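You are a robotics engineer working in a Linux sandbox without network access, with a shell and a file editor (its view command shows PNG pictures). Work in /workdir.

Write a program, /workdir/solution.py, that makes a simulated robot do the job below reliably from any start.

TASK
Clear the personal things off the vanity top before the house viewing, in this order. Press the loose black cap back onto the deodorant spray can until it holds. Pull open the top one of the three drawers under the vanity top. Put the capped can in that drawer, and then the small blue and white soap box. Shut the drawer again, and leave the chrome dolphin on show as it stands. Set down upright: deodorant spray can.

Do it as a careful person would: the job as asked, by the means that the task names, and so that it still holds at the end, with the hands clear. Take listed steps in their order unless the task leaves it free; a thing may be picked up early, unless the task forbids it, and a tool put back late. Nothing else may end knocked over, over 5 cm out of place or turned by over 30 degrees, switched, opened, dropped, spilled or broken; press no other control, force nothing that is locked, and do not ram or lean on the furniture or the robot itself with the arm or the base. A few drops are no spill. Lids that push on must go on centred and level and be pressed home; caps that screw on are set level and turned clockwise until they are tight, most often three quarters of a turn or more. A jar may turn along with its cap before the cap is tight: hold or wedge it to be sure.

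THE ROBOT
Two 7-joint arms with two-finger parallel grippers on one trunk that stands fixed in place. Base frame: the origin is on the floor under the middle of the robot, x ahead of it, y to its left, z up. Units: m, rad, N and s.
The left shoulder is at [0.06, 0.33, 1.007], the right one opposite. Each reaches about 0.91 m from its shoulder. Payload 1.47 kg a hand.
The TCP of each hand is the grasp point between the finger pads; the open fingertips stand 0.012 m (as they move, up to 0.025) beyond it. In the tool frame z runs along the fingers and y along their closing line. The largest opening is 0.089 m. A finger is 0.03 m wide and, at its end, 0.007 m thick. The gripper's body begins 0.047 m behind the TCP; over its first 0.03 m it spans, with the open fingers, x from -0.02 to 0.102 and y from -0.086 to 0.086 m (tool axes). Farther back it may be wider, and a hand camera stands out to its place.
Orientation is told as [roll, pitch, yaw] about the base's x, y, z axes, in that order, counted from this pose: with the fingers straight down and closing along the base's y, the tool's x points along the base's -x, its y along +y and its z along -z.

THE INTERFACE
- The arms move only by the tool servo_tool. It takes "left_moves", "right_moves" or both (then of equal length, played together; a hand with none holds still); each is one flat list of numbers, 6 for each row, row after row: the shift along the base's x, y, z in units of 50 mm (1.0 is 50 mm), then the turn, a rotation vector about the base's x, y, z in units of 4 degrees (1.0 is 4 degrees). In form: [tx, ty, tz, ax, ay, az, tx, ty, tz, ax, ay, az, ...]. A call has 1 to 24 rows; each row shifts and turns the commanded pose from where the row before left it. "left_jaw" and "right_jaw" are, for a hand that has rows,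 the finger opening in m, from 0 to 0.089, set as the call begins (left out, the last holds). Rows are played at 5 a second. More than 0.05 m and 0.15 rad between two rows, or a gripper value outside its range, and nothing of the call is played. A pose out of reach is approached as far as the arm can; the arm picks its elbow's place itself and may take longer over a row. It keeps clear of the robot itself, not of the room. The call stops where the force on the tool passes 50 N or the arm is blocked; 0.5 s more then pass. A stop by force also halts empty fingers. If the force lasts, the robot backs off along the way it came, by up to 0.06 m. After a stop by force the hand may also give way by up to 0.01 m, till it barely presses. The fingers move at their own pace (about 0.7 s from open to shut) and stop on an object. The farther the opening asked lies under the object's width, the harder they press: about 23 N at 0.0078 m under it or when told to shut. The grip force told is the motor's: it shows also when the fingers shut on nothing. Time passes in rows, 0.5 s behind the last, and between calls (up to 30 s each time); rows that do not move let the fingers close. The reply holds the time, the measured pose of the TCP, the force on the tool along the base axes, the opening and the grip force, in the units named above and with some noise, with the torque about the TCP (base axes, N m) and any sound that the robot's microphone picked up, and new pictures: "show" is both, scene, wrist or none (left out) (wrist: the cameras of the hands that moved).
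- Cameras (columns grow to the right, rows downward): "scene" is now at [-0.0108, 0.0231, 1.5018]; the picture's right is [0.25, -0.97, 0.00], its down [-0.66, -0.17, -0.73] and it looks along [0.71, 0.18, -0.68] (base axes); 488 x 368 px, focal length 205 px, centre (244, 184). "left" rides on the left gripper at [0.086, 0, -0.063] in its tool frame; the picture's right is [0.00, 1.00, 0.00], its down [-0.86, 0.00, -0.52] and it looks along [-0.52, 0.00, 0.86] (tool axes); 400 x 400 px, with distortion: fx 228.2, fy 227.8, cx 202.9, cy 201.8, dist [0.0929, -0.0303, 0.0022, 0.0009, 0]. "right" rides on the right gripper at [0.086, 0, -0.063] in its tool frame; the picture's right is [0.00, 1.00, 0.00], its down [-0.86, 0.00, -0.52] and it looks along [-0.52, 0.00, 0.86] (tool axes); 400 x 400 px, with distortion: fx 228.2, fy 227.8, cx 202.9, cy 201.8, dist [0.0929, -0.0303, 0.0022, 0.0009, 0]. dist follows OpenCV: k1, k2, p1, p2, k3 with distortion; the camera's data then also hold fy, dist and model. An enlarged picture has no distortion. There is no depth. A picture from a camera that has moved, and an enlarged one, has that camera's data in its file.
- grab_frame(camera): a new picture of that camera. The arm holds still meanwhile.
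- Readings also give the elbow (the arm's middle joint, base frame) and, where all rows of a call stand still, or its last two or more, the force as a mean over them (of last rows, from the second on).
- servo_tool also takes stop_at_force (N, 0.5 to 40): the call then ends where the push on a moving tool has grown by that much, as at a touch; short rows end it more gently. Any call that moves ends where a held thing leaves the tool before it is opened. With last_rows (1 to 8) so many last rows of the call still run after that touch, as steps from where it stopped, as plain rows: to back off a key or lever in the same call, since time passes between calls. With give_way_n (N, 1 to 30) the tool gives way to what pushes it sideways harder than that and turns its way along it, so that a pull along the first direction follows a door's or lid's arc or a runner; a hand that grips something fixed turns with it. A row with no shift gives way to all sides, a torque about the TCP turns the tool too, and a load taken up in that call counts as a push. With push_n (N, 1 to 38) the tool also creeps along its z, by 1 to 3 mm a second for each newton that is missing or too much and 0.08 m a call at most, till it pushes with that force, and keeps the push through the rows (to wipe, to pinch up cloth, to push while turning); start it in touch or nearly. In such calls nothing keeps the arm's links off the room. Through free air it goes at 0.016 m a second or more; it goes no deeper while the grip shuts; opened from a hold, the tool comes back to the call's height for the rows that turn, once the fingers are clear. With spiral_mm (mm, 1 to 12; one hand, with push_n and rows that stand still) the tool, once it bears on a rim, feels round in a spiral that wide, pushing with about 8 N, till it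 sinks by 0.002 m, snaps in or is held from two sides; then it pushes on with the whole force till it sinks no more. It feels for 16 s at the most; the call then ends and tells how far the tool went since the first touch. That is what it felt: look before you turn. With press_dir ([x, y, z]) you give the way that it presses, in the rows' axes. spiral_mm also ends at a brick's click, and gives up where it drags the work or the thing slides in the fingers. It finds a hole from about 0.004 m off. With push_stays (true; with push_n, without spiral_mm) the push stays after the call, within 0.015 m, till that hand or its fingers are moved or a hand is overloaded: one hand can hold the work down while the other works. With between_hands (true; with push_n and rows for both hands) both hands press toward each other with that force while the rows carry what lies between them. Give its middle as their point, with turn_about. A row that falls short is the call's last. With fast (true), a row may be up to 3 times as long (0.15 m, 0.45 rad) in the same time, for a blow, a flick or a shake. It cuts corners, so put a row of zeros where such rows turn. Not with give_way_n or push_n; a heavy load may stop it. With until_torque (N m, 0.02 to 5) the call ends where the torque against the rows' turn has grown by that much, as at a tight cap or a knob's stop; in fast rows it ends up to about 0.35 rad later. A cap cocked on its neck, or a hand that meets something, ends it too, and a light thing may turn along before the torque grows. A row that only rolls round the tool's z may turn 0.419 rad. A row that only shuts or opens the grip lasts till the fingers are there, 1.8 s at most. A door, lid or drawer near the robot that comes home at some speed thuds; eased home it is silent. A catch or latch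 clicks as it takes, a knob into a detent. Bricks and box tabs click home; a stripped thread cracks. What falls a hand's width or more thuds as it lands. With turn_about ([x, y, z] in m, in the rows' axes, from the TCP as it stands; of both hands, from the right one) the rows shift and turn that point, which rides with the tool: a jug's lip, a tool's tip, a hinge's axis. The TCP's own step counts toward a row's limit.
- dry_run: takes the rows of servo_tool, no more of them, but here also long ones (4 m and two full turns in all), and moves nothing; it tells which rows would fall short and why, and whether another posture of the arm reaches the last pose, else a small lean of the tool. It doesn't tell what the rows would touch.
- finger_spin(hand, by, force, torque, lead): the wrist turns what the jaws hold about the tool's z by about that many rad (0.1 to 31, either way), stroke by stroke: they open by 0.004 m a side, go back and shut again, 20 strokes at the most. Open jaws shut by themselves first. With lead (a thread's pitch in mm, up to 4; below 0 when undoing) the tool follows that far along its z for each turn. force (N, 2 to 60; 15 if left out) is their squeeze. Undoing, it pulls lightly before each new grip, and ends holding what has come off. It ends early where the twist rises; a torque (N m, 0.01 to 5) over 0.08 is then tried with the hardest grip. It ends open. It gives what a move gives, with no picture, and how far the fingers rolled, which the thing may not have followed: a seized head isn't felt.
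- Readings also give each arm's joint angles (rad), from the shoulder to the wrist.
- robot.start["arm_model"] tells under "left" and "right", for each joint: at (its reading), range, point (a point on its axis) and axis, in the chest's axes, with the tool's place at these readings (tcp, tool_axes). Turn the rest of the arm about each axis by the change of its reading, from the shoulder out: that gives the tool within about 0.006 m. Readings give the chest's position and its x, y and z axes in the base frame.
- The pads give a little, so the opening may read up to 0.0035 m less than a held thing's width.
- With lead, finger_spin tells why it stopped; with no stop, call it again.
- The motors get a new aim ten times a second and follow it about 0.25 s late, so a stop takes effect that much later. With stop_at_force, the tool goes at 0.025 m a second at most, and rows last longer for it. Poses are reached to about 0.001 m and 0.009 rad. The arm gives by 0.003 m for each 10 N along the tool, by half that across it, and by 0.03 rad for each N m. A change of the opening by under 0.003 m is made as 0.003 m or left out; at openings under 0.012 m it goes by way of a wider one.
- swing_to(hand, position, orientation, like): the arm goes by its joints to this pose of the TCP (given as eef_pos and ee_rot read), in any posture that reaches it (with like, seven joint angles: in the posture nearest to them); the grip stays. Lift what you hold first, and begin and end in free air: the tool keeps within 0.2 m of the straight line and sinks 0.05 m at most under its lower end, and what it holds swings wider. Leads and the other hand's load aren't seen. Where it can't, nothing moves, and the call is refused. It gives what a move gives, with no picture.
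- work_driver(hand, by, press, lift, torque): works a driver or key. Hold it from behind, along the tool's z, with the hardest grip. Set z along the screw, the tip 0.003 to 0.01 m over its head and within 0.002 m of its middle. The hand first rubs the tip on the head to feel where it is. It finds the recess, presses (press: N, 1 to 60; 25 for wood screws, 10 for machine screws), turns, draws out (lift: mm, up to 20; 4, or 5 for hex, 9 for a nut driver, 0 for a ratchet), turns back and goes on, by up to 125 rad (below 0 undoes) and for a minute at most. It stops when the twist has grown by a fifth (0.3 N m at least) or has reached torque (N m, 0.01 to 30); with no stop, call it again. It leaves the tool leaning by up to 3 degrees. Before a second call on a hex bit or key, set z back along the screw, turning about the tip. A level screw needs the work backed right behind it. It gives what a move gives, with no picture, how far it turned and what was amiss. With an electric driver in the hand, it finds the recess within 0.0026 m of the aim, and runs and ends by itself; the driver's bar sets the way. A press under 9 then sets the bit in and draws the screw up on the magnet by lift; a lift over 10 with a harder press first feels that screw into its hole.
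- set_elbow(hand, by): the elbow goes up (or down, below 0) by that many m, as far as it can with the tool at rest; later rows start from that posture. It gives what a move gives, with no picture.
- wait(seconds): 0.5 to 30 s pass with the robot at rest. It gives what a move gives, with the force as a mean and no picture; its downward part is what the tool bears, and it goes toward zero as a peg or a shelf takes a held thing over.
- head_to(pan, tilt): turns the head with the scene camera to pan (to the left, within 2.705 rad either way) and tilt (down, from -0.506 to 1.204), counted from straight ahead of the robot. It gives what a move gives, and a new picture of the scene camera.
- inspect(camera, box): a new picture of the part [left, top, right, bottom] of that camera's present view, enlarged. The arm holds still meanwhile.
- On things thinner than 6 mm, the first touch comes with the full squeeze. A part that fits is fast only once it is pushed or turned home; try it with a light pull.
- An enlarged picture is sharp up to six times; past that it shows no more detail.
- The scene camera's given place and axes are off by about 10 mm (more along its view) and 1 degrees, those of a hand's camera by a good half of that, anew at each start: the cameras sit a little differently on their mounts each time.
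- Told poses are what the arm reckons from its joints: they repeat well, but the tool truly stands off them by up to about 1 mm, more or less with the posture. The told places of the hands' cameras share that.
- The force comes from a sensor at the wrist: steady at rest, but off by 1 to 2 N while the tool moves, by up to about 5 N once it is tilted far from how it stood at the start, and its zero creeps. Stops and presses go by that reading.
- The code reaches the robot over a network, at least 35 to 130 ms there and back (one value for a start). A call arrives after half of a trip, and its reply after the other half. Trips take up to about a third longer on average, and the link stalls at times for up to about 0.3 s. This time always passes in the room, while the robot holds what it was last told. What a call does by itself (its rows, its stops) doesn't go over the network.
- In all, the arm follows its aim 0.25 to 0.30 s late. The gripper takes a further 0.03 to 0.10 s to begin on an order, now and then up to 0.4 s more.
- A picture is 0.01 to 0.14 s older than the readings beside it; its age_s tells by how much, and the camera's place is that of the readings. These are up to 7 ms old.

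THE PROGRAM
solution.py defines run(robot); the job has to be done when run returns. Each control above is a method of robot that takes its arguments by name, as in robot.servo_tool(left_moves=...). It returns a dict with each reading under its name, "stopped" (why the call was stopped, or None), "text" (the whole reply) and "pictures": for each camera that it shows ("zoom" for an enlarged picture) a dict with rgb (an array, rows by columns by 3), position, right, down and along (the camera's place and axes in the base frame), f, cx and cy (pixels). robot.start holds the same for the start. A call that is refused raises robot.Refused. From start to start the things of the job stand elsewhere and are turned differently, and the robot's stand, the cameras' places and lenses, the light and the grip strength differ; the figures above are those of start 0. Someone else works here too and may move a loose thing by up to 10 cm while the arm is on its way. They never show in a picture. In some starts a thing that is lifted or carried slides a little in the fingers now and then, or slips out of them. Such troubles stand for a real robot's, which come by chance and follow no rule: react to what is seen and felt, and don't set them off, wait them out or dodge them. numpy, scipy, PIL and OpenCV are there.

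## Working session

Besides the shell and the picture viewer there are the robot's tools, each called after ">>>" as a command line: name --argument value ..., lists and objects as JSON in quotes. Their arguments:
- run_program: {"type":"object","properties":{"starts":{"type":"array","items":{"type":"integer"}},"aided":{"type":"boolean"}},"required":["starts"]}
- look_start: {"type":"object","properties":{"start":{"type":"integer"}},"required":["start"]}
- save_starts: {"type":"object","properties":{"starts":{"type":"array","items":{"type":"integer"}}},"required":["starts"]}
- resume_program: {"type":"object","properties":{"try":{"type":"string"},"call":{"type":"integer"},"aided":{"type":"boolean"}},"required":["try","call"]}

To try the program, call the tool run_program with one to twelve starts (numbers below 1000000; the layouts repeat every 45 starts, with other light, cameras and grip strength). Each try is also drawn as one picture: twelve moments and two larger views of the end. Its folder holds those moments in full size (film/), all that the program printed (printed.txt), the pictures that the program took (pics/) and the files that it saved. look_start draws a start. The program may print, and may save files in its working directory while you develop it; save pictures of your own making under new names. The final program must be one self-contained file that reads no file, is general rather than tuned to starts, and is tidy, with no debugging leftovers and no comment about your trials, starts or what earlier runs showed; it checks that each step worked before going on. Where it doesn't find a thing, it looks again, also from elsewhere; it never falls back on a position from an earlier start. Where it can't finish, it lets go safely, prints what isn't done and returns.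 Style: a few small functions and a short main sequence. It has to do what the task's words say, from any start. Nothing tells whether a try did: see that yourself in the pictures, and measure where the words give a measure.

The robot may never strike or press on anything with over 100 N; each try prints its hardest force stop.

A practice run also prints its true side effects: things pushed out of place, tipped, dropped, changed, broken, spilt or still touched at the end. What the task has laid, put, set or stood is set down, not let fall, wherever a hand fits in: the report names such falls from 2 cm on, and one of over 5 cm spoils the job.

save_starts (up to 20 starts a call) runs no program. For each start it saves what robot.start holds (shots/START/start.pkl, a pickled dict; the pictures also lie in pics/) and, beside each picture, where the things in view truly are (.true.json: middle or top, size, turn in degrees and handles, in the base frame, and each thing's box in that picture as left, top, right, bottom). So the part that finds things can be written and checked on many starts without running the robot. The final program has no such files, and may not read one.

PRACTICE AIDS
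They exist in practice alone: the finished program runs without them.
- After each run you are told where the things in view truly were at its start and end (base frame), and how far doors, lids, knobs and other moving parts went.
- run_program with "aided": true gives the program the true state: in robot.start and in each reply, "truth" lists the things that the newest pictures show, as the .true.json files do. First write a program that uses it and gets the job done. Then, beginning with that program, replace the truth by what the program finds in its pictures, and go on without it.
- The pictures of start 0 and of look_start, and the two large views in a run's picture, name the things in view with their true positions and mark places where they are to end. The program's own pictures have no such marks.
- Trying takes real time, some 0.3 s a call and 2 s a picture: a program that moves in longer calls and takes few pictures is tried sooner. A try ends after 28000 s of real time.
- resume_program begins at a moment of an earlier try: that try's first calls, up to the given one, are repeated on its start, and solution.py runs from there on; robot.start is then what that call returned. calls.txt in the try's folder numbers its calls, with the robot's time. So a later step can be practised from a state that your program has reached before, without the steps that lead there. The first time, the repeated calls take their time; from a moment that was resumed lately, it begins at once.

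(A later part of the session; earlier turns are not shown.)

```bash
cd /workdir && cat src/a_base.py src/b_arm.py src/c_room.py
```

```text
"""Cap the deodorant can, then put it and the soap box away in the vanity's top drawer.

Poses are 4 x 4 matrices in the base frame. The vanity's frame has its origin on the floor
under the top knob, x into the vanity and y to the left along it.
"""
from collections import namedtuple
from contextlib import suppress
from copy import copy

import cv2
import numpy as np
from scipy.ndimage import map_coordinates
from scipy.optimize import least_squares
from scipy.spatial.transform import Rotation

HANDS = ("left", "right")
OPEN = 0.089

# Sizes of the furniture and of the things (m).
TOP_Z, FLOOR_Z, KNOB_Z = 0.85, 0.596, (0.68, 0.47, 0.26)
RADIUS, CAP_H, CAN_H, CAP_SEAT = 0.024, 0.043, 0.154, 0.123
SOAP = np.array([0.092, 0.062, 0.034])
DOLPHIN = np.array([0.139, 0.064, 0.136])


class Failed(Exception):
    """A step cannot be done."""


# ---------------------------------------------------------------- geometry

def shift(x=0.0, y=0.0, z=0.0):
    pose = np.eye(4)
    pose[:3, 3] = x, y, z
    return pose


def turn(x=0.0, y=0.0, z=0.0):
    pose = np.eye(4)
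    pose[:3, :3] = cv2.Rodrigues(np.array([x, y, z], float))[0]
    return pose


def apply(pose, points):
    """The point(s) in the frame of the pose(s)."""
    origin = pose[:3, 3] if pose.ndim == 2 else pose[:, None, :3, 3]
    return np.asarray(points) @ np.swapaxes(pose[..., :3, :3], -1, -2) + origin


def unit(v):
    return v / np.maximum(np.linalg.norm(v, axis=-1, keepdims=True), 1e-12)


def heading(v):
    return np.arctan2(v[1], v[0])


def gap(a, b):
    return np.linalg.norm(a[:3, 3] - b[:3, 3])


def difference(a, b):
    """Shift and rotation vector that lead from pose(s) a to pose(s) b."""
    rotation = b[..., :3, :3] @ np.swapaxes(a[..., :3, :3], -1, -2)
    return b[..., :3, 3] - a[..., :3, 3], Rotation.from_matrix(rotation).as_rotvec()


def blend(first, last, part):
    """The poses that lie this part of the way from the first ones to the last ones."""
    offset, rotation = difference(first, last)
    poses = first.copy()
    poses[:, :3, :3] = Rotation.from_rotvec(part * rotation).as_matrix() @ first[:, :3, :3]
    poses[:, :3, 3] += part * offset
    return poses


def grid(*axes):
    return np.stack(np.meshgrid(*axes, indexing="ij"), -1).reshape(-1, len(axes))


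def around(point, span, step):
    steps = np.arange(-span, span + 1e-6, step)
    return point + grid(steps, steps, [0])


def spins(angles):
    poses = np.tile(np.eye(4), (len(angles), 1, 1))
    poses[:, :3, :3] = Rotation.from_rotvec(np.outer(angles, (0, 0, 1))).as_matrix()
    return poses


def spread_over(places, poses):
    """Each of the poses, shifted to each of the places."""
    poses = np.tile(poses, (len(places), 1, 1, 1))
    poses[..., :3, 3] += places[:, None]
    return poses.reshape(-1, 4, 4)


DOWN = turn(y=np.pi)
TURNS = spins(np.arange(24) * np.pi / 12)


def aim(point, azimuth, tilt, roll=0.0):
    """Tool pose whose fingers lean from straight down toward azimuth; camera ahead at roll 0."""
    return shift(*point) @ turn(z=azimuth) @ turn(y=-tilt) @ turn(z=np.pi + roll) @ DOWN


def at_height(poses, z):
    """The pose(s), raised to z where they are lower."""
    poses = poses.copy()
    poses[..., 2, 3] = np.maximum(poses[..., 2, 3], z)
    return poses


# ---------------------------------------------------------------- arm model

def hand_spheres(jaw):
    """Spheres [x, y, z, radius] in the tool frame that fill the hand at this opening."""
    y, reach = jaw / 2, 0.013 * np.sqrt(max(0.0, 1 - (jaw / OPEN) ** 2))
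    side = [(0.008, y + 0.004, reach, 0.007), (-0.008, y + 0.004, reach, 0.007),
            (0.006, y + 0.005, reach - 0.018, 0.009), (-0.006, y + 0.005, reach - 0.018, 0.009),
            (0, y + 0.012, reach - 0.036, 0.012), (0, y + 0.028, reach - 0.052, 0.014),
            (0, y / 2 + 0.034, -0.072, 0.014), (0, 0.024, -0.074, 0.027), (0, 0.02, -0.1, 0.034)]
    middle = [(0, 0, -0.074, 0.027), (0, 0, -0.13, 0.04), (0, 0, -0.165, 0.041),
              (0, 0, -0.205, 0.045), (0, 0, -0.245, 0.05),
              (0.088, 0, -0.076, 0.022), (0.058, 0, -0.105, 0.012), (-0.043, 0, -0.108, 0.025)]
    return np.array(side + [(a, -b, c, r) for a, b, c, r in side] + middle)


class Arm:
    """Kinematics of one arm, for many postures at once."""

    def __init__(self, start, hand):
        model, chest = start["arm_model"][hand], np.array(start["chest axes"]).T
        self.rest, self.limits = np.array(model["at"]), np.array(model["range"])
        self.points = np.array(model["point"]) @ chest.T + start["chest position"]
        self.axes = unit(np.array(model["axis"]) @ chest.T)
        self.tool = shift(*(chest @ model["tcp"] + start["chest position"]))
        self.tool[:3, :3] = Rotation.from_matrix(chest @ np.array(model["tool_axes"]).T).as_matrix()
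        self.twists = np.zeros((7, 4, 4))
        self.twists[:, :3, :3] = np.cross(np.eye(3), self.axes[:, None])
        self.twists[:, :3, 3] = np.cross(self.points, self.axes)
        self.shoulder, self.sign = self.points[0], np.sign(self.axes[0, 2])
        _, _, upper, elbow, wrist, _, _ = self.points
        along = self.axes[4] * np.sign(self.axes[4] @ (wrist - elbow))
        side = -self.axes[5]
        self.spheres = [(1, (upper + self.shoulder) / 2, 0.08), (2, upper, 0.06), (3, elbow, 0.095),
                        (3, wrist - 0.32 * along, 0.065), (3, wrist - 0.24 * along, 0.055),
                        (4, wrist - 0.17 * along, 0.052), (4, wrist - 0.15 * along + 0.05 * side, 0.05),
                        (4, wrist - 0.11 * along + 0.08 * side, 0.042),
                        (4, wrist - 0.06 * along + 0.085 * side, 0.04),
                        (4, wrist + 0.075 * side, 0.05), (5, wrist, 0.058)]

    def links(self, q):
        """How each link has moved from rest, and the tool's pose."""
        moves, total = [], np.eye(4)
        for twist, angle in zip(self.twists, (q - self.rest).T[:, :, None, None]):
            total = total @ (np.eye(4) + np.sin(angle) * twist + (1 - np.cos(angle)) * (twist @ twist))
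            moves.append(total)
        return np.stack(moves, 1), total @ self.tool

    def solve(self, q, goal, rounds):
        """Least joint motion toward the goal poses, as the servo does it. Returns q and its miss."""
        for left in range(rounds, -1, -1):
            moves, tool = self.links(q)
            offset, rotation = difference(tool, goal)
            error = np.hstack([offset, 0.3 * rotation])
            if left:
                axes = np.einsum("nkij,kj->nki", moves[..., :3, :3], self.axes)
                points = np.einsum("nkij,kj->nki", moves[..., :3, :3], self.points) + moves[..., :3, 3]
                jac = np.concatenate([np.cross(axes, tool[:, None, :3, 3] - points), 0.3 * axes], 2)
                square = jac.transpose(0, 2, 1) @ jac + 1e-4 * np.eye(6)
                step = (jac @ np.linalg.solve(square, error[..., None]))[..., 0]
                q = q + step * np.minimum(1, 0.4 / (np.abs(step).max(1, keepdims=True) + 1e-9))
        return q, np.linalg.norm(error, axis=1)

    def posture(self, goal, swivel=0.0):
        """Elbow-up postures for the goal poses."""
        wrist = goal[:, :3, 3] - 0.25 * goal[:, :3, 2] - self.shoulder
        q = np.tile([0, 0.3, 0, 1.7, 0, 0.8, 0], (len(goal), 1))
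        q[:, 0] = self.sign * np.arctan2(wrist[:, 1], wrist[:, 0]) - 0.7 * swivel
        q[:, 2] = swivel
        moves, tool = self.links(q)
        roll = (difference(tool, goal)[1] * (moves[:, 6, :3, :3] @ self.axes[6])).sum(1)
        q[:, 6] += roll
        q, miss = self.solve(q, goal, 18)
        q[:, ::2] = (q[:, ::2] + np.pi) % (2 * np.pi) - np.pi
        return q, miss

    def body(self, q, jaw, load=None):
        """Centres and radii of the spheres that fill the arm, the hand and its load."""
        moves, tool = self.links(q)
        local = np.broadcast_to(hand_spheres(jaw), (len(q),) + hand_spheres(jaw).shape)
        if load is not None:
            local = np.concatenate([local, load], 1)
        arm = np.stack([moves[:, k, :3, :3] @ p + moves[:, k, :3, 3] for k, p, _ in self.spheres], 1)
        hand = local[..., :3] @ tool[:, :3, :3].transpose(0, 2, 1) + tool[:, None, :3, 3]
        hand[:, len(hand_spheres(jaw)):, 2] += 0.008  # a load may rest on something
        radii = np.concatenate([[r for _, _, r in self.spheres], local[0, :, 3]])
        return np.concatenate([arm, hand], 1), radii


# ---------------------------------------------------------------- what is in the way

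FURNITURE = [  # x, y and z ranges in the vanity's frame
    ((0.0, 0.6), (-1.2, 1.2), (0.78, TOP_Z)),       # top
    ((0.015, 0.6), (0.19, 1.2), (0.0, 0.78)),       # cabinet left of, right of and under the drawer
    ((0.015, 0.6), (-1.2, -0.19), (0.0, 0.78)),
    ((0.0, 0.6), (-0.19, 0.19), (0.0, 0.56)),
    ((0.425, 0.6), (-1.2, 1.2), (TOP_Z, 2.0)),      # mirror wall
    ((-1.0, 0.0), (-1.2, -0.54), (0.0, 0.87)),      # side wing, its taps and its wall
    ((-0.5, 0.0), (-1.2, -0.85), (TOP_Z, 1.04)),
    ((-1.5, 0.6), (-1.2, -1.0), (TOP_Z, 2.0)),
    ((0.04, 0.45), (0.28, 0.83), (TOP_Z, 0.87)),    # basin and its taps
    ((0.27, 0.45), (0.42, 0.68), (TOP_Z, 1.02)),
    ((0.2, 0.45), (-1.0, -0.75), (TOP_Z, 1.3)),     # vase and its flowers
    ((0.05, 0.45), (-1.0, -0.6), (1.3, 2.0)),
    ((-0.45, 0.6), (0.93, 1.4), (0.0, 1.1)),        # chest at the left end
]
DRAWER = [  # the same for the shut drawer: floor, sides, front wall and front panel
    ((0.03, 0.39), (-0.19, 0.19), (0.565, FLOOR_Z)),
    ((0.03, 0.39), (0.177, 0.195), (0.565, 0.705)),
    ((0.03, 0.39), (-0.195, -0.177), (0.565, 0.705)),
    ((0.028, 0.058), (-0.215, 0.215), (0.565, 0.705)),
    ((0.021, 0.041), (-0.215, 0.215), (0.715, 0.78)),
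]
PLATE = ((-0.2, 0.162), (-0.462, 0.462), (0.68, 0.74))
TRUNK = [PLATE, ((-0.13, -0.05), (-0.04, 0.04), (0.74, 1.5)), ((-0.15, 0.06), (-0.1, 0.1), (1.42, 1.6))]
SIZES = {"cap": (2 * RADIUS, 2 * RADIUS, CAP_H), "can": (2 * RADIUS, 2 * RADIUS, CAN_H),
         "capped can": (2 * RADIUS, 2 * RADIUS, CAP_SEAT + CAP_H), "soap box": SOAP, "dolphin": DOLPHIN}
ROUND = ("cap", "can", "capped can")

Solid = namedtuple("Solid", "pose half rounding")  # a box whose edges along its z are rounded


def solid(frame, ranges, rounding=0.0):
    low, high = np.array(ranges, float).T
    return Solid(frame @ shift(*(low + high) / 2), (high - low) / 2 - (rounding, rounding, 0), rounding)


def thing_solid(name, pose, margin=0.0):
    """A thing's pose has its origin in the middle of its foot."""
    x, y, z = SIZES[name]
    rounding = {"soap box": 0.004, "dolphin": 0.02}.get(name, RADIUS) + margin
    x, y = x / 2 + margin, y / 2 + margin
    return solid(pose, ((-x, x), (-y, y), (-margin, z + margin)), rounding)


def distance(points, body):
    out = np.maximum(np.abs((points - body.pose[:3, 3]) @ body.pose[:3, :3]) - body.half, 0)
    flat = np.maximum(np.hypot(out[..., 0], out[..., 1]) - body.rounding, 0)
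    return np.hypot(flat, out[..., 2])


def upright(pose):
    return pose[2, 2] > 0.95


def lying(pose):
    return bool(abs(pose[2, 2]) < 0.7)


def middle(name, pose):
    return apply(pose, (0, 0, SIZES[name][2] / 2))


def height(name, pose):
    return np.abs(pose[2, :3]) @ SIZES[name]


def summit(name, pose):
    return middle(name, pose) + (0, 0, height(name, pose) / 2)


def foot(name, pose):
    return middle(name, pose) - (0, 0, height(name, pose) / 2)


def resting(name, pose):
    """A thing that is turned as in the pose and rests on the level at the origin."""
    return shift(*-foot(name, pose)) @ pose


def in_drawer(pose):
    return bool(pose[2, 3] < TOP_Z - 0.05)


class Room:
    """What is known so far: the vanity's pose, how far the drawer is out, and the loose things."""

    def __init__(self):
        self.vanity, self.out = None, 0.0
        self.things, self.brushes = {}, []

    def drawer(self):
        return self.vanity @ shift(-self.out)

    def knob(self):
        return self.drawer() @ shift(z=KNOB_Z[0])

    def ahead(self):
        return heading(self.vanity[:3, 0])

    def note(self, name, pose):
        """Remember where a thing is, and forget the others that it rules out."""
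        for other in ("can", "cap") if name == "capped can" else ("capped can",) if name == "can" else ():
            self.things.pop(other, None)
        self.things[name] = pose

    def pulled(self, first, last):
        """How far a move from one pose to another has drawn the drawer out."""
        return (first - last)[:3, 3] @ self.vanity[:3, 0]

    def slide_to(self, out):
        """Move the drawer, and with it the things inside."""
        along = shift(*(self.out - out) * self.vanity[:3, 0])
        self.things = {name: along @ pose if in_drawer(pose) else pose for name, pose in self.things.items()}
        self.out = out

    def walls(self):
        return [solid(self.drawer(), ranges) for ranges in DRAWER[1:]]

    def loose(self, skip=()):
        return [brush._replace(pose=self.drawer() @ brush.pose) for brush in self.brushes] + [
            thing_solid(name, pose, 0.01 if name == "dolphin" else 0.003)
            for name, pose in self.things.items() if name not in skip]

    def solids(self, skip=()):
        drawer = [] if "drawer" in skip else [solid(self.drawer(), ranges) for ranges in DRAWER]
        return [solid(self.vanity, ranges) for ranges in FURNITURE] + drawer + self.loose(skip)

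    def travel(self):
        """How far the drawer can come out before its front nears the robot's own plate."""
        front = apply(self.vanity, [(0.021, y, 0.71) for y in np.linspace(-0.215, 0.215, 44)])
        plate = solid(np.eye(4), PLATE)
        return next((out for out in np.arange(0.275, 0.1, -0.005)
                     if distance(front - out * self.vanity[:3, 0], plate).min() > 0.008), 0.1)
```

```bash
cd /workdir && cat src/d_plan.py src/e_body.py
```

```text
# ---------------------------------------------------------------- planning

FREE_Z = 1.12                                    # the tool swings freely above this height
LOOK_BACK = 0.13                                 # first look at a thing from this far behind its grip
TILTS = np.array([-0.9, -0.6, -0.3, 0.0, 0.25, 0.5, 0.7, 0.9, 1.1, 1.3])
JAW = {"cap": 0.064, "can": 0.062, "capped can": 0.062, "soap box": 0.078}  # just clear of the thing
FOLDED = [-0.2, 0.0, 1.75, 0.0, 1.52]            # joints 2 to 6 with the hand close above the shoulder
FINGERTIP = shift(0.015, 0, -0.025)              # from the lower corner of the shut fingers to the TCP

Plan = namedtuple("Plan", "cost hand posture poses")


def cheapest(plans):
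    return min((plan for plan in plans if plan and np.isfinite(plan.cost)), key=lambda plan: plan.cost,
               default=None)


class Planner:
    """Tries out straight tool paths on the arm model; an infinite cost means it can't be done."""

    def __init__(self, arms, room):
        self.arms, self.room = arms, room

    def crowding(self, hand, centres, radii, skip, own=0):
        """Grows as spheres come within 3 cm of anything. The first `own` ones may touch the trunk."""
        trunk = [solid(np.eye(4), ranges) for ranges in TRUNK]
        for name, arm in self.arms.items():
            top = 1.08 if name == hand else 1.4
            trunk.append(solid(shift(*arm.shoulder[:2]), ((-0.1, 0.1), (-0.1, 0.1), (0.8, top)), 0.1))
        room = [(distance(centres, body) - radii).min(1) for body in self.room.solids(skip)]
        room = np.array(room + [(distance(centres[:, own:], body) - radii[own:]).min(1) for body in trunk])
        return np.where(room.min(0) < 0.002, np.inf, (np.maximum(1 - room / 0.03, 0) ** 2).sum(0))

    def strain(self, hand, q, jaw, load=None, skip=()):
        """Cost of postures: things close by, joints near their ends and a stretched elbow."""
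        arm = self.arms[hand]
        low = np.maximum(arm.limits[:, 0], (-9, -1.3, -9, 0.55, -9, -1.2, -9))
        high = np.minimum(arm.limits[:, 1], (9, 1.75, 9, 2.8, 9, 2.3, 9))
        spare = np.minimum(q - low, high - q)
        cost = (np.maximum(1 - spare / 0.4, 0) ** 2).sum(1) + 0.03 * (q[:, 4] ** 2 + q[:, 5] ** 2 / 4)
        cost[spare.min(1) < 0.05] = np.inf
        return cost + self.crowding(hand, *arm.body(q, jaw, load), skip, own=4)

    def stand(self, hand, poses, jaw, load=None, skip=()):
        """The best posture for each tool pose, and its cost."""
        arm, local = self.arms[hand], hand_spheres(jaw)
        centres = apply(poses, local[:, :3])
        wrists = poses[:, :3, 3] - 0.247 * poses[:, :3, 2]
        near = np.flatnonzero(np.linalg.norm(wrists - arm.shoulder, axis=1) < 0.72)
        near = near[np.isfinite(self.crowding(hand, centres[near], local[:, 3], skip))] if len(near) else near
        best, costs = np.zeros((len(poses), 7)), np.full(len(poses), np.inf)
        for swivel in (0.0, 0.7, -0.7) if len(near) else ():
            q, miss = arm.posture(poses[near], swivel)
            cost = self.strain(hand, q, jaw, None if load is None else load[near], skip) + 0.2 * abs(swivel)
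            better = (miss < 0.001) & (cost < costs[near])
            best[near[better]], costs[near[better]] = q[better], cost[better]
        return best, costs

    def trace(self, hand, q, costs, way, jaw, load=None, skip=()):
        """Follow straight lines through the way's poses. Returns the last postures and worst costs."""
        arm, q, costs = self.arms[hand], q.copy(), costs.copy()
        for goal in way:
            live = np.flatnonzero(np.isfinite(costs))
            if not len(live):
                break
            first = arm.links(q[live])[1]
            offset, rotation = difference(first, goal[live])
            steps = int(1 + max(np.linalg.norm(offset, axis=1).max() / 0.02,
                                np.linalg.norm(rotation, axis=1).max() / 0.12))
            for part in np.arange(1, steps + 1) / steps:
                moved, miss = arm.solve(q[live], blend(first, goal[live], part), 2)
                cost = self.strain(hand, moved, jaw, None if load is None else load[live], skip)
                cost[(miss > 0.002) | (np.abs(moved - q[live]).max(1) > 0.3)] = np.inf
                q[live], costs[live] = moved, np.maximum(costs[live], cost)
                live, first = live[np.isfinite(cost)], first[np.isfinite(cost)]
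                if not len(live):
                    break
        return q, costs

    def approach(self, hand, poses, back, jaw, skip=()):
        """Postures at the poses and high above `back`, and the cost of coming down from there."""
        q, costs = self.stand(hand, poses, jaw, skip=skip)
        high, costs = self.trace(hand, q, costs, [back], jaw, skip=skip)
        high, costs = self.trace(hand, high, costs, [at_height(back, FREE_Z)], OPEN if skip else jaw)
        return q, high, costs

    def route(self, hand, first, last):
        """Postures to swing through: the direct way where it is clear, else round with the arm folded."""
        arm = self.arms[hand]
        crowding = self.crowding(hand, *arm.body(np.linspace(first, last, 40), OPEN), (), own=4)
        if crowding.max() <= crowding[[0, -1]].max() + 0.05:
            return [last]
        return [np.r_[first[0], FOLDED, first[6]], np.r_[last[0], FOLDED, last[6]], last]

    def view(self, point, back, azimuth, tilt, hands=HANDS):
        """A pose that points the hand at a place from this far back, about from the given direction."""
        swerves = np.array([(a, t) for a in np.arange(-1.2, 1.3, 0.2) for t in np.arange(-0.2, 0.5, 0.1)])
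        poses = np.array([aim(point, azimuth + a, tilt + t) @ shift(z=-back) for a, t in swerves])
        plans = []
        for hand in hands:
            _, high, costs = self.approach(hand, poses, poses, OPEN)
            costs += swerves ** 2 @ (2, 8)
            k = np.argmin(costs)
            plans.append(Plan(costs[k], hand, high[k], dict(back=poses[k])))
        return cheapest(plans)

    def carry(self, name, goals, goal_costs, onto=None):
        """The cheapest way for one hand to take a thing and set it down at one of the goal poses."""
        holds, kinds, picks = grips(name, self.room.things[name])
        loads = np.array([load_spheres(name, hold) for hold in holds])
        return cheapest(self.carry_with(hand, name, holds, loads, kinds, picks, goals, goal_costs, onto)
                        for hand in HANDS)

    def carry_with(self, hand, name, holds, loads, kinds, picks, goals, goal_costs, onto):
        jaw, skip = JAW[name], (name, onto)
        backs = picks @ shift(z=-LOOK_BACK)
        q_pick, q_high, pick_costs = self.approach(hand, picks, backs, jaw, (name,))
        pick_costs += 0.6 * (lean(picks) - 0.4) ** 2
        usable = np.unique(kinds[np.isfinite(pick_costs)])
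        if not len(usable):
            return None
        place_kinds = np.repeat(usable, len(goals))
        places = (goals[None] @ holds[usable, None]).reshape(-1, 4, 4)
        q_place, place_costs = self.stand(hand, places, jaw, loads[place_kinds], skip)
        leaves = places if in_drawer(goals[0]) else places @ shift(z=-0.07)
        _, place_costs = self.trace(hand, q_place, place_costs, [leaves, at_height(leaves, 1.0)], jaw, skip=skip)
        place_costs += np.tile(goal_costs, len(usable)) + np.where(bool(onto) & (lean(places) < -0.35), np.inf, 0)
        i, j = np.nonzero((kinds[:, None] == place_kinds) & np.isfinite(pick_costs[:, None] + place_costs))
        costs = pick_costs[i] + place_costs[j] + 0.1 * np.abs(q_pick[i] - q_place[j]).sum(1)
        order = np.argsort(costs)[:600]
        for chunk in np.array_split(order, len(order) // 100 + 1) if len(order) else ():
            a, b = i[chunk], j[chunk]
            up, load = shift(z=0.035) @ picks[a], loads[kinds[a]]
            for level in self.levels(name, goals[0], onto):
                over = shift(z=max(level - foot(name, goals[0])[2], 0.035)) @ places[b]
                way = self.way_out(name, goals[0], up, over[:, 2, 3]) + [stand_off(over) if onto else over]
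                q, cost = self.trace(hand, q_pick[a], np.zeros(len(a)), [up], jaw, skip=(name,))
                q, cost = self.trace(hand, q, cost, way + [over], jaw, load, (name,))
                q, cost = self.trace(hand, q, cost, [places[b]], jaw, load, skip)
                q, cost = self.trace(hand, q, cost, [leaves[b], at_height(leaves[b], FREE_Z)], jaw, skip=skip)
                k = np.argmin(cost + costs[chunk])
                if np.isfinite(cost[k]):
                    poses = dict(back=backs[a[k]], pick=picks[a[k]], way=np.array(way)[:, k], over=over[k],
                                 place=places[b[k]], leave=leaves[b[k]],
                                 goal=places[b[k]] @ np.linalg.inv(holds[kinds[a[k]]]))
                    return Plan(cost[k] + costs[chunk[k]] + 2 * (level - TOP_Z), hand, q_high[a[k]], poses)
        return None

    def levels(self, name, goal, onto):
        """Heights at which to carry a thing's foot, lowest first."""
        inside = [FLOOR_Z + 0.05] if in_drawer(goal) and in_drawer(self.room.things[name]) else []
        return [TOP_Z + 0.18] if onto else inside + [TOP_Z + 0.035, TOP_Z + 0.08, TOP_Z + 0.2]

    def way_out(self, name, goal, up, z):
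        """Tool poses that raise a thing to z, clear of the overhang and never over the bare floor."""
        room, pose = self.room, self.room.things[name]
        x, y, _ = apply(np.linalg.inv(room.vanity), middle(name, pose))
        if in_drawer(pose):
            aside = (0.029 - room.out / 2 - x, np.clip(y, -0.09, 0.09) - y)
        else:
            aside = np.multiply((min(0.07 - x, 0), np.clip(y, -0.13, 0.13) - y), in_drawer(goal) and abs(y) > 0.2)
        aside = shift(*room.vanity[:3, :2] @ aside)
        return [aside @ up if in_drawer(pose) else at_height(up, z), aside @ at_height(up, z)]

    def drag(self, name, offsets, offset_costs):
        """The cheapest way to lay a fingertip on top of a thing and draw it along by one of the offsets."""
        pose = self.room.things[name]
        rolls = name in ROUND and lying(pose)
        tips = [FINGERTIP] + rolls * [FINGERTIP @ turn(z=np.pi)] + rolls * [
            shift(0.007, 0, -0.025) @ turn(z=way * np.pi / 2) for way in (1, -1)]
        touches = np.array([aim(summit(name, pose), heading(way), tilt) @ tip
                            for way in TURNS[:, :3, 0] for tilt in (0.5, 0.8, 1.0, 1.15, 1.3) for tip in tips])
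        backs = shift(z=0.03) @ touches @ shift(z=-0.08)
        plans = []
        for hand in HANDS:
            q, high, costs = self.approach(hand, touches, backs, 0.0, (name,))
            for k in np.argsort(costs)[:4]:
                ends = spread_over(offsets, touches[k, None])
                load = None if rolls else np.array([load_spheres(name, np.linalg.inv(pose) @ touches[k])] * len(ends))
                leaves = shift(z=0.03) @ ends @ shift(z=-0.08 * in_drawer(pose))
                stroke = self.trace(hand, q[[k] * len(ends)], costs[[k] * len(ends)], [ends], 0.0, load, (name,))
                _, cost = self.trace(hand, *stroke, [leaves, at_height(leaves, FREE_Z)], 0.0, skip=(name,))
                m = np.argmin(cost + offset_costs)
                plans.append(Plan(cost[m] + offset_costs[m], hand, high[k],
                                  dict(back=backs[k], touch=touches[k], end=ends[m], leave=leaves[m])))
        return cheapest(plans)

    def slide(self, target):
        """The grip, on the knob or on the rim of its front, that takes the drawer nearest to the target."""
        knob = [turn(x=roll) @ aim((-0.004, 0, 0), np.pi, tilt)
                for roll in np.arange(-1.2, 1.3, 0.2) for tilt in (-0.6, -0.75, -0.95)]
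        rim = [aim((0.031, y, 0.088), azimuth, tilt) for y in (-0.1, -0.05, 0, 0.05, 0.1)
               for azimuth in (np.pi / 2, -np.pi / 2) for tilt in (-0.4, 0, 0.4)]
        return cheapest(self.slide_with(hand, np.array(holds), aside, target)
                        for hand in HANDS for holds, aside in ((knob, -0.012), (rim, 0.0)))

    def slide_with(self, hand, holds, aside, target):
        room, was = self.room, self.room.out
        away = shift(aside) @ holds @ shift(z=-0.045)
        grip, back = room.knob() @ holds, room.knob() @ away
        q, high, costs = self.approach(hand, grip, back, 0.06)
        stages = []
        for out in np.linspace(was, target, int(2 + abs(target - was) / 0.02))[1:]:
            room.slide_to(out)
            q, costs = self.trace(hand, q, costs, [room.knob() @ holds], 0.04, skip=("drawer",))
            stages.append((out, q, costs))
        plan = None
        for out, q, costs in reversed(stages):
            room.slide_to(out)
            leave = room.knob() @ away
            costs = self.trace(hand, q, costs, [leave, at_height(leave, FREE_Z)], 0.06)[1]
            k = np.argmin(costs)
            if np.isfinite(costs[k]):
                plan = Plan(costs[k] + 100 * abs(target - out), hand, high[k],
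                            dict(back=back[k], grip=grip[k], end=room.knob() @ holds[k], leave=leave[k]))
                break
        room.slide_to(was)
        return plan


def lean(tools):
    """How far the fingers lean from straight down; positive with the camera on top."""
    return np.arctan2(tools[..., 2, 0], -tools[..., 2, 2])


def stand_off(tools):
    """The poses, drawn back level so that the camera sees past a held cap what lay under it."""
    back = unit(tools[..., :3, 0] * (1, 1, 0)) * (0.05 + 0.055 * np.maximum(lean(tools), 0))[..., None]
    tools = tools.copy()
    tools[..., :3, 3] -= back
    return tools


def round_holds(name, pose):
    """Tool poses relative to a round thing: near its top if it stands, anywhere along it if it lies."""
    if lying(pose):
        heights = SIZES[name][2] / 2 + np.array([0] if name == "cap" else [-0.05, 0, 0.03, 0.055])
        holds = np.array([aim((0, 0, z), 0, tilt, roll) @ shift(z=-0.012)
                          for z in heights for tilt in np.arange(0.6, 2.5, 0.15) for roll in (0, np.pi)])
        palm = hand_spheres(JAW[name])[hand_spheres(JAW[name])[:, 2] < -0.05]
        spare = distance(apply(holds, palm[:, :3]), thing_solid(name, np.eye(4))) - palm[:, 3]
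        return holds[spare.min(1) > 0.004]
    point = summit(name, pose) - (0, 0, {"cap": 0.01, "capped can": 0.03, "can": 0.047}[name])
    holds = [aim(point, heading(pose[:3, 0]), abs(tilt), np.pi * (tilt < 0)) for tilt in TILTS]
    return np.linalg.inv(pose) @ np.array(holds)


def grips(name, pose):
    """Tool poses relative to the thing, and for each way to take it the number of one and its pose."""
    if name in ROUND:
        holds = round_holds(name, pose)
        picks = (pose @ TURNS)[None] @ holds[:, None]
        return holds, np.repeat(np.arange(len(holds)), len(TURNS)), picks.reshape(-1, 4, 4)
    point = foot(name, pose) + (0, 0, max(height(name, pose) / 2, 0.029))
    level = [k for k in range(3) if abs(pose[2, k]) < 0.7]
    long = max(level, key=lambda k: SIZES[name][k])
    picks = np.array([aim(point, heading(way * pose[:3, long]), tilt) for way in (1, -1) for tilt in TILTS])
    return np.linalg.inv(pose) @ picks, np.arange(len(picks)), picks


def load_spheres(name, hold):
    """Spheres in the tool frame that fill a held thing."""
    x, y, z = SIZES[name]
    if name == "soap box":
        spheres = [(a * (x / 2 - 0.01), b * (y / 2 - 0.01), z / 2, 0.013) for a in (-1, 0, 1) for b in (-1, 1)]
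    else:
        spheres = [(0, 0, h, RADIUS + 0.001) for h in np.linspace(0.022, z - 0.021, 5)]
    spheres = np.array(spheres)
    return np.column_stack([apply(np.linalg.inv(hold), spheres[:, :3]), spheres[:, 3]])


def next_stances(name, pose):
    """How to set a thing down, best first: the soap box as it lies, a round thing upright or else on its side."""
    if name == "soap box":
        return [resting(name, turn(z=-heading(pose[:3, int(abs(pose[2, 0]) > 0.7)])) @ pose)]
    return [np.eye(4)] * bool(pose[2, 2] > -0.7) + [resting(name, turn(y=np.pi / 2))] * (not upright(pose))


def clearance(name, poses, others):
    """How far a thing at each of the poses stays from the other solids."""
    spheres = load_spheres(name, np.eye(4))
    gaps = [(distance(apply(poses, spheres[:, :3]), body) - spheres[:, 3]).min(1) for body in others]
    return np.min([np.ones(len(poses))] + gaps, 0)


def free_spots(name, stance, feet, others):
    """Poses at the feet, turned all ways, that stay clear of the other solids, and by how far."""
    goals = (np.array(feet)[:, None] @ TURNS @ stance).reshape(-1, 4, 4)
    spare = clearance(name, goals, others)
    return goals[spare > 0.006], spare[spare > 0.006]


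def drawer_spots(room, name):
    """Poses on the free part of the drawer's floor, and costs that keep its widest gap for the soap."""
    others = room.walls() + room.loose((name,))
    feet = [room.drawer() @ shift(x, y, FLOOR_Z) for x in np.arange(0.1, max(room.out - 0.03, 0.121), 0.02)
            for y in np.arange(-0.135, 0.14, 0.03)]
    goals, spare = free_spots(name, next_stances(name, room.things[name])[0], feet, others)
    costs = np.maximum(1 - spare / 0.03, 0) ** 2
    if name != "soap box" and not in_drawer(room.things.get("soap box", room.vanity @ shift(z=TOP_Z))):
        gaps, widths = free_spots("soap box", np.eye(4), feet, others)
        for widest in gaps[np.argsort(widths)[-1:]]:
            costs += 25 * np.maximum(0.2 - np.linalg.norm(goals[:, :3, 3] - widest[:3, 3], axis=1), 0)
    return goals, costs


def handy_spots(room, name, stance, arms):
    """Free poses on the front of the top, and costs that favour those near a shoulder."""
    xs = (0.11, 0.15) if lying(stance) else (0.07, 0.13)
    feet = [room.vanity @ shift(x, y, TOP_Z) for x in xs for y in np.arange(-0.36, 0.2, 0.06)]
    goals, spare = free_spots(name, stance, feet, room.loose((name,)))
    reach = np.min([np.linalg.norm(goals[:, :2, 3] - arm.shoulder[:2], axis=1) for arm in arms.values()], 0)
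    far = np.linalg.norm(goals[:, :3, 3] - room.knob()[:3, 3], axis=1)
    rolls_off = np.abs(goals[:, :3, 2] @ room.vanity[:3, 1]) * (name in ROUND)
    return goals, 3 * np.maximum(1 - spare / 0.08, 0) ** 2 + 20 * np.maximum(reach - 0.55, 0) + 2 * far + 3 * rolls_off


def strokes(room, name, arms):
    """Offsets by which to draw a thing to a handier place, and their costs; short ones for what rolls."""
    pose = room.things[name]
    if name == "soap box" or not lying(pose):
        goals, costs = handy_spots(room, name, resting(name, pose), arms)
        return (middle(name, goals[::6]) - middle(name, pose)).reshape(-1, 3), costs[::6]
    offsets = 0.04 * TURNS[:, :3, 0]
    ends = spread_over((offsets + np.outer(offsets @ pose[:3, 2], pose[:3, 2])) / 2, pose[None])
    spare = clearance(name, ends, room.walls() * in_drawer(pose) + room.loose((name,)))
    depth = middle(name, np.linalg.inv(room.vanity) @ ends)[:, 0, 0] - (-0.1 if in_drawer(pose) else 0.12)
    return offsets, 200 * np.maximum(0.03 - spare, 0) + 80 * np.abs(depth)
# ---------------------------------------------------------------- moving

class Body:
    """The robot's controls, in terms of poses."""

    def __init__(self, robot):
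        self.robot, self.state, self.heard = robot, dict(robot.start), ""
        self.arms = {hand: Arm(robot.start, hand) for hand in HANDS}

    def call(self, control, **arguments):
        reply = getattr(self.robot, control)(**arguments)
        self.state.update(reply)
        self.heard += reply.get("heard", "")
        return reply

    def pose(self, hand):
        pose = shift(*self.state[hand + "_eef_pos"])
        pose[:3, :3] = Rotation.from_euler("xyz", self.state[hand + "_ee_rot"]).as_matrix()
        return pose @ DOWN

    def joints(self, hand):
        return np.array(self.state[hand + "_joint angles"])

    def width(self, hand):
        return self.state[hand + "_grip_width"]

    def play(self, hand, rows, **options):
        """Play rows of [shift, rotation vector]; returns why they were stopped, or None."""
        rows = np.asarray(rows) / np.repeat([0.05, np.radians(4)], 3)
        for first in range(0, len(rows), 24):
            options[hand + "_moves"] = rows[first:first + 24].ravel().tolist()
            if self.call("servo_tool", **options)["stopped"]:
                break
        return self.state["stopped"]

    def move(self, hand, goal, step=0.04, **options):
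        """Go straight to the goal pose and settle there."""
        offset, rotation = difference(self.pose(hand), goal)
        count = int(1 + max(np.linalg.norm(offset) / step, np.linalg.norm(rotation) / (3 * step)))
        return self.play(hand, [np.r_[offset, rotation] / count] * count + [np.zeros(6)], **options)

    def grip(self, hand, jaw):
        self.play(hand, np.zeros((3, 6)), **{hand + "_jaw": jaw})
        return self.width(hand)

    def swing(self, hand, q):
        """Go to a posture by the joints, in steps short enough for the tool to stay near a line."""
        arm, first = self.arms[hand], self.joints(hand)
        steps = int(1 + np.abs(q - first)[:6].max() / 1.1)
        for like in np.linspace(first, q, steps + 1)[1:]:
            pose = arm.links(like[None])[1][0] @ DOWN
            self.call("swing_to", hand=hand, position=pose[:3, 3].tolist(), like=like.tolist(),
                      orientation=Rotation.from_matrix(pose[:3, :3]).as_euler("xyz").tolist())
```

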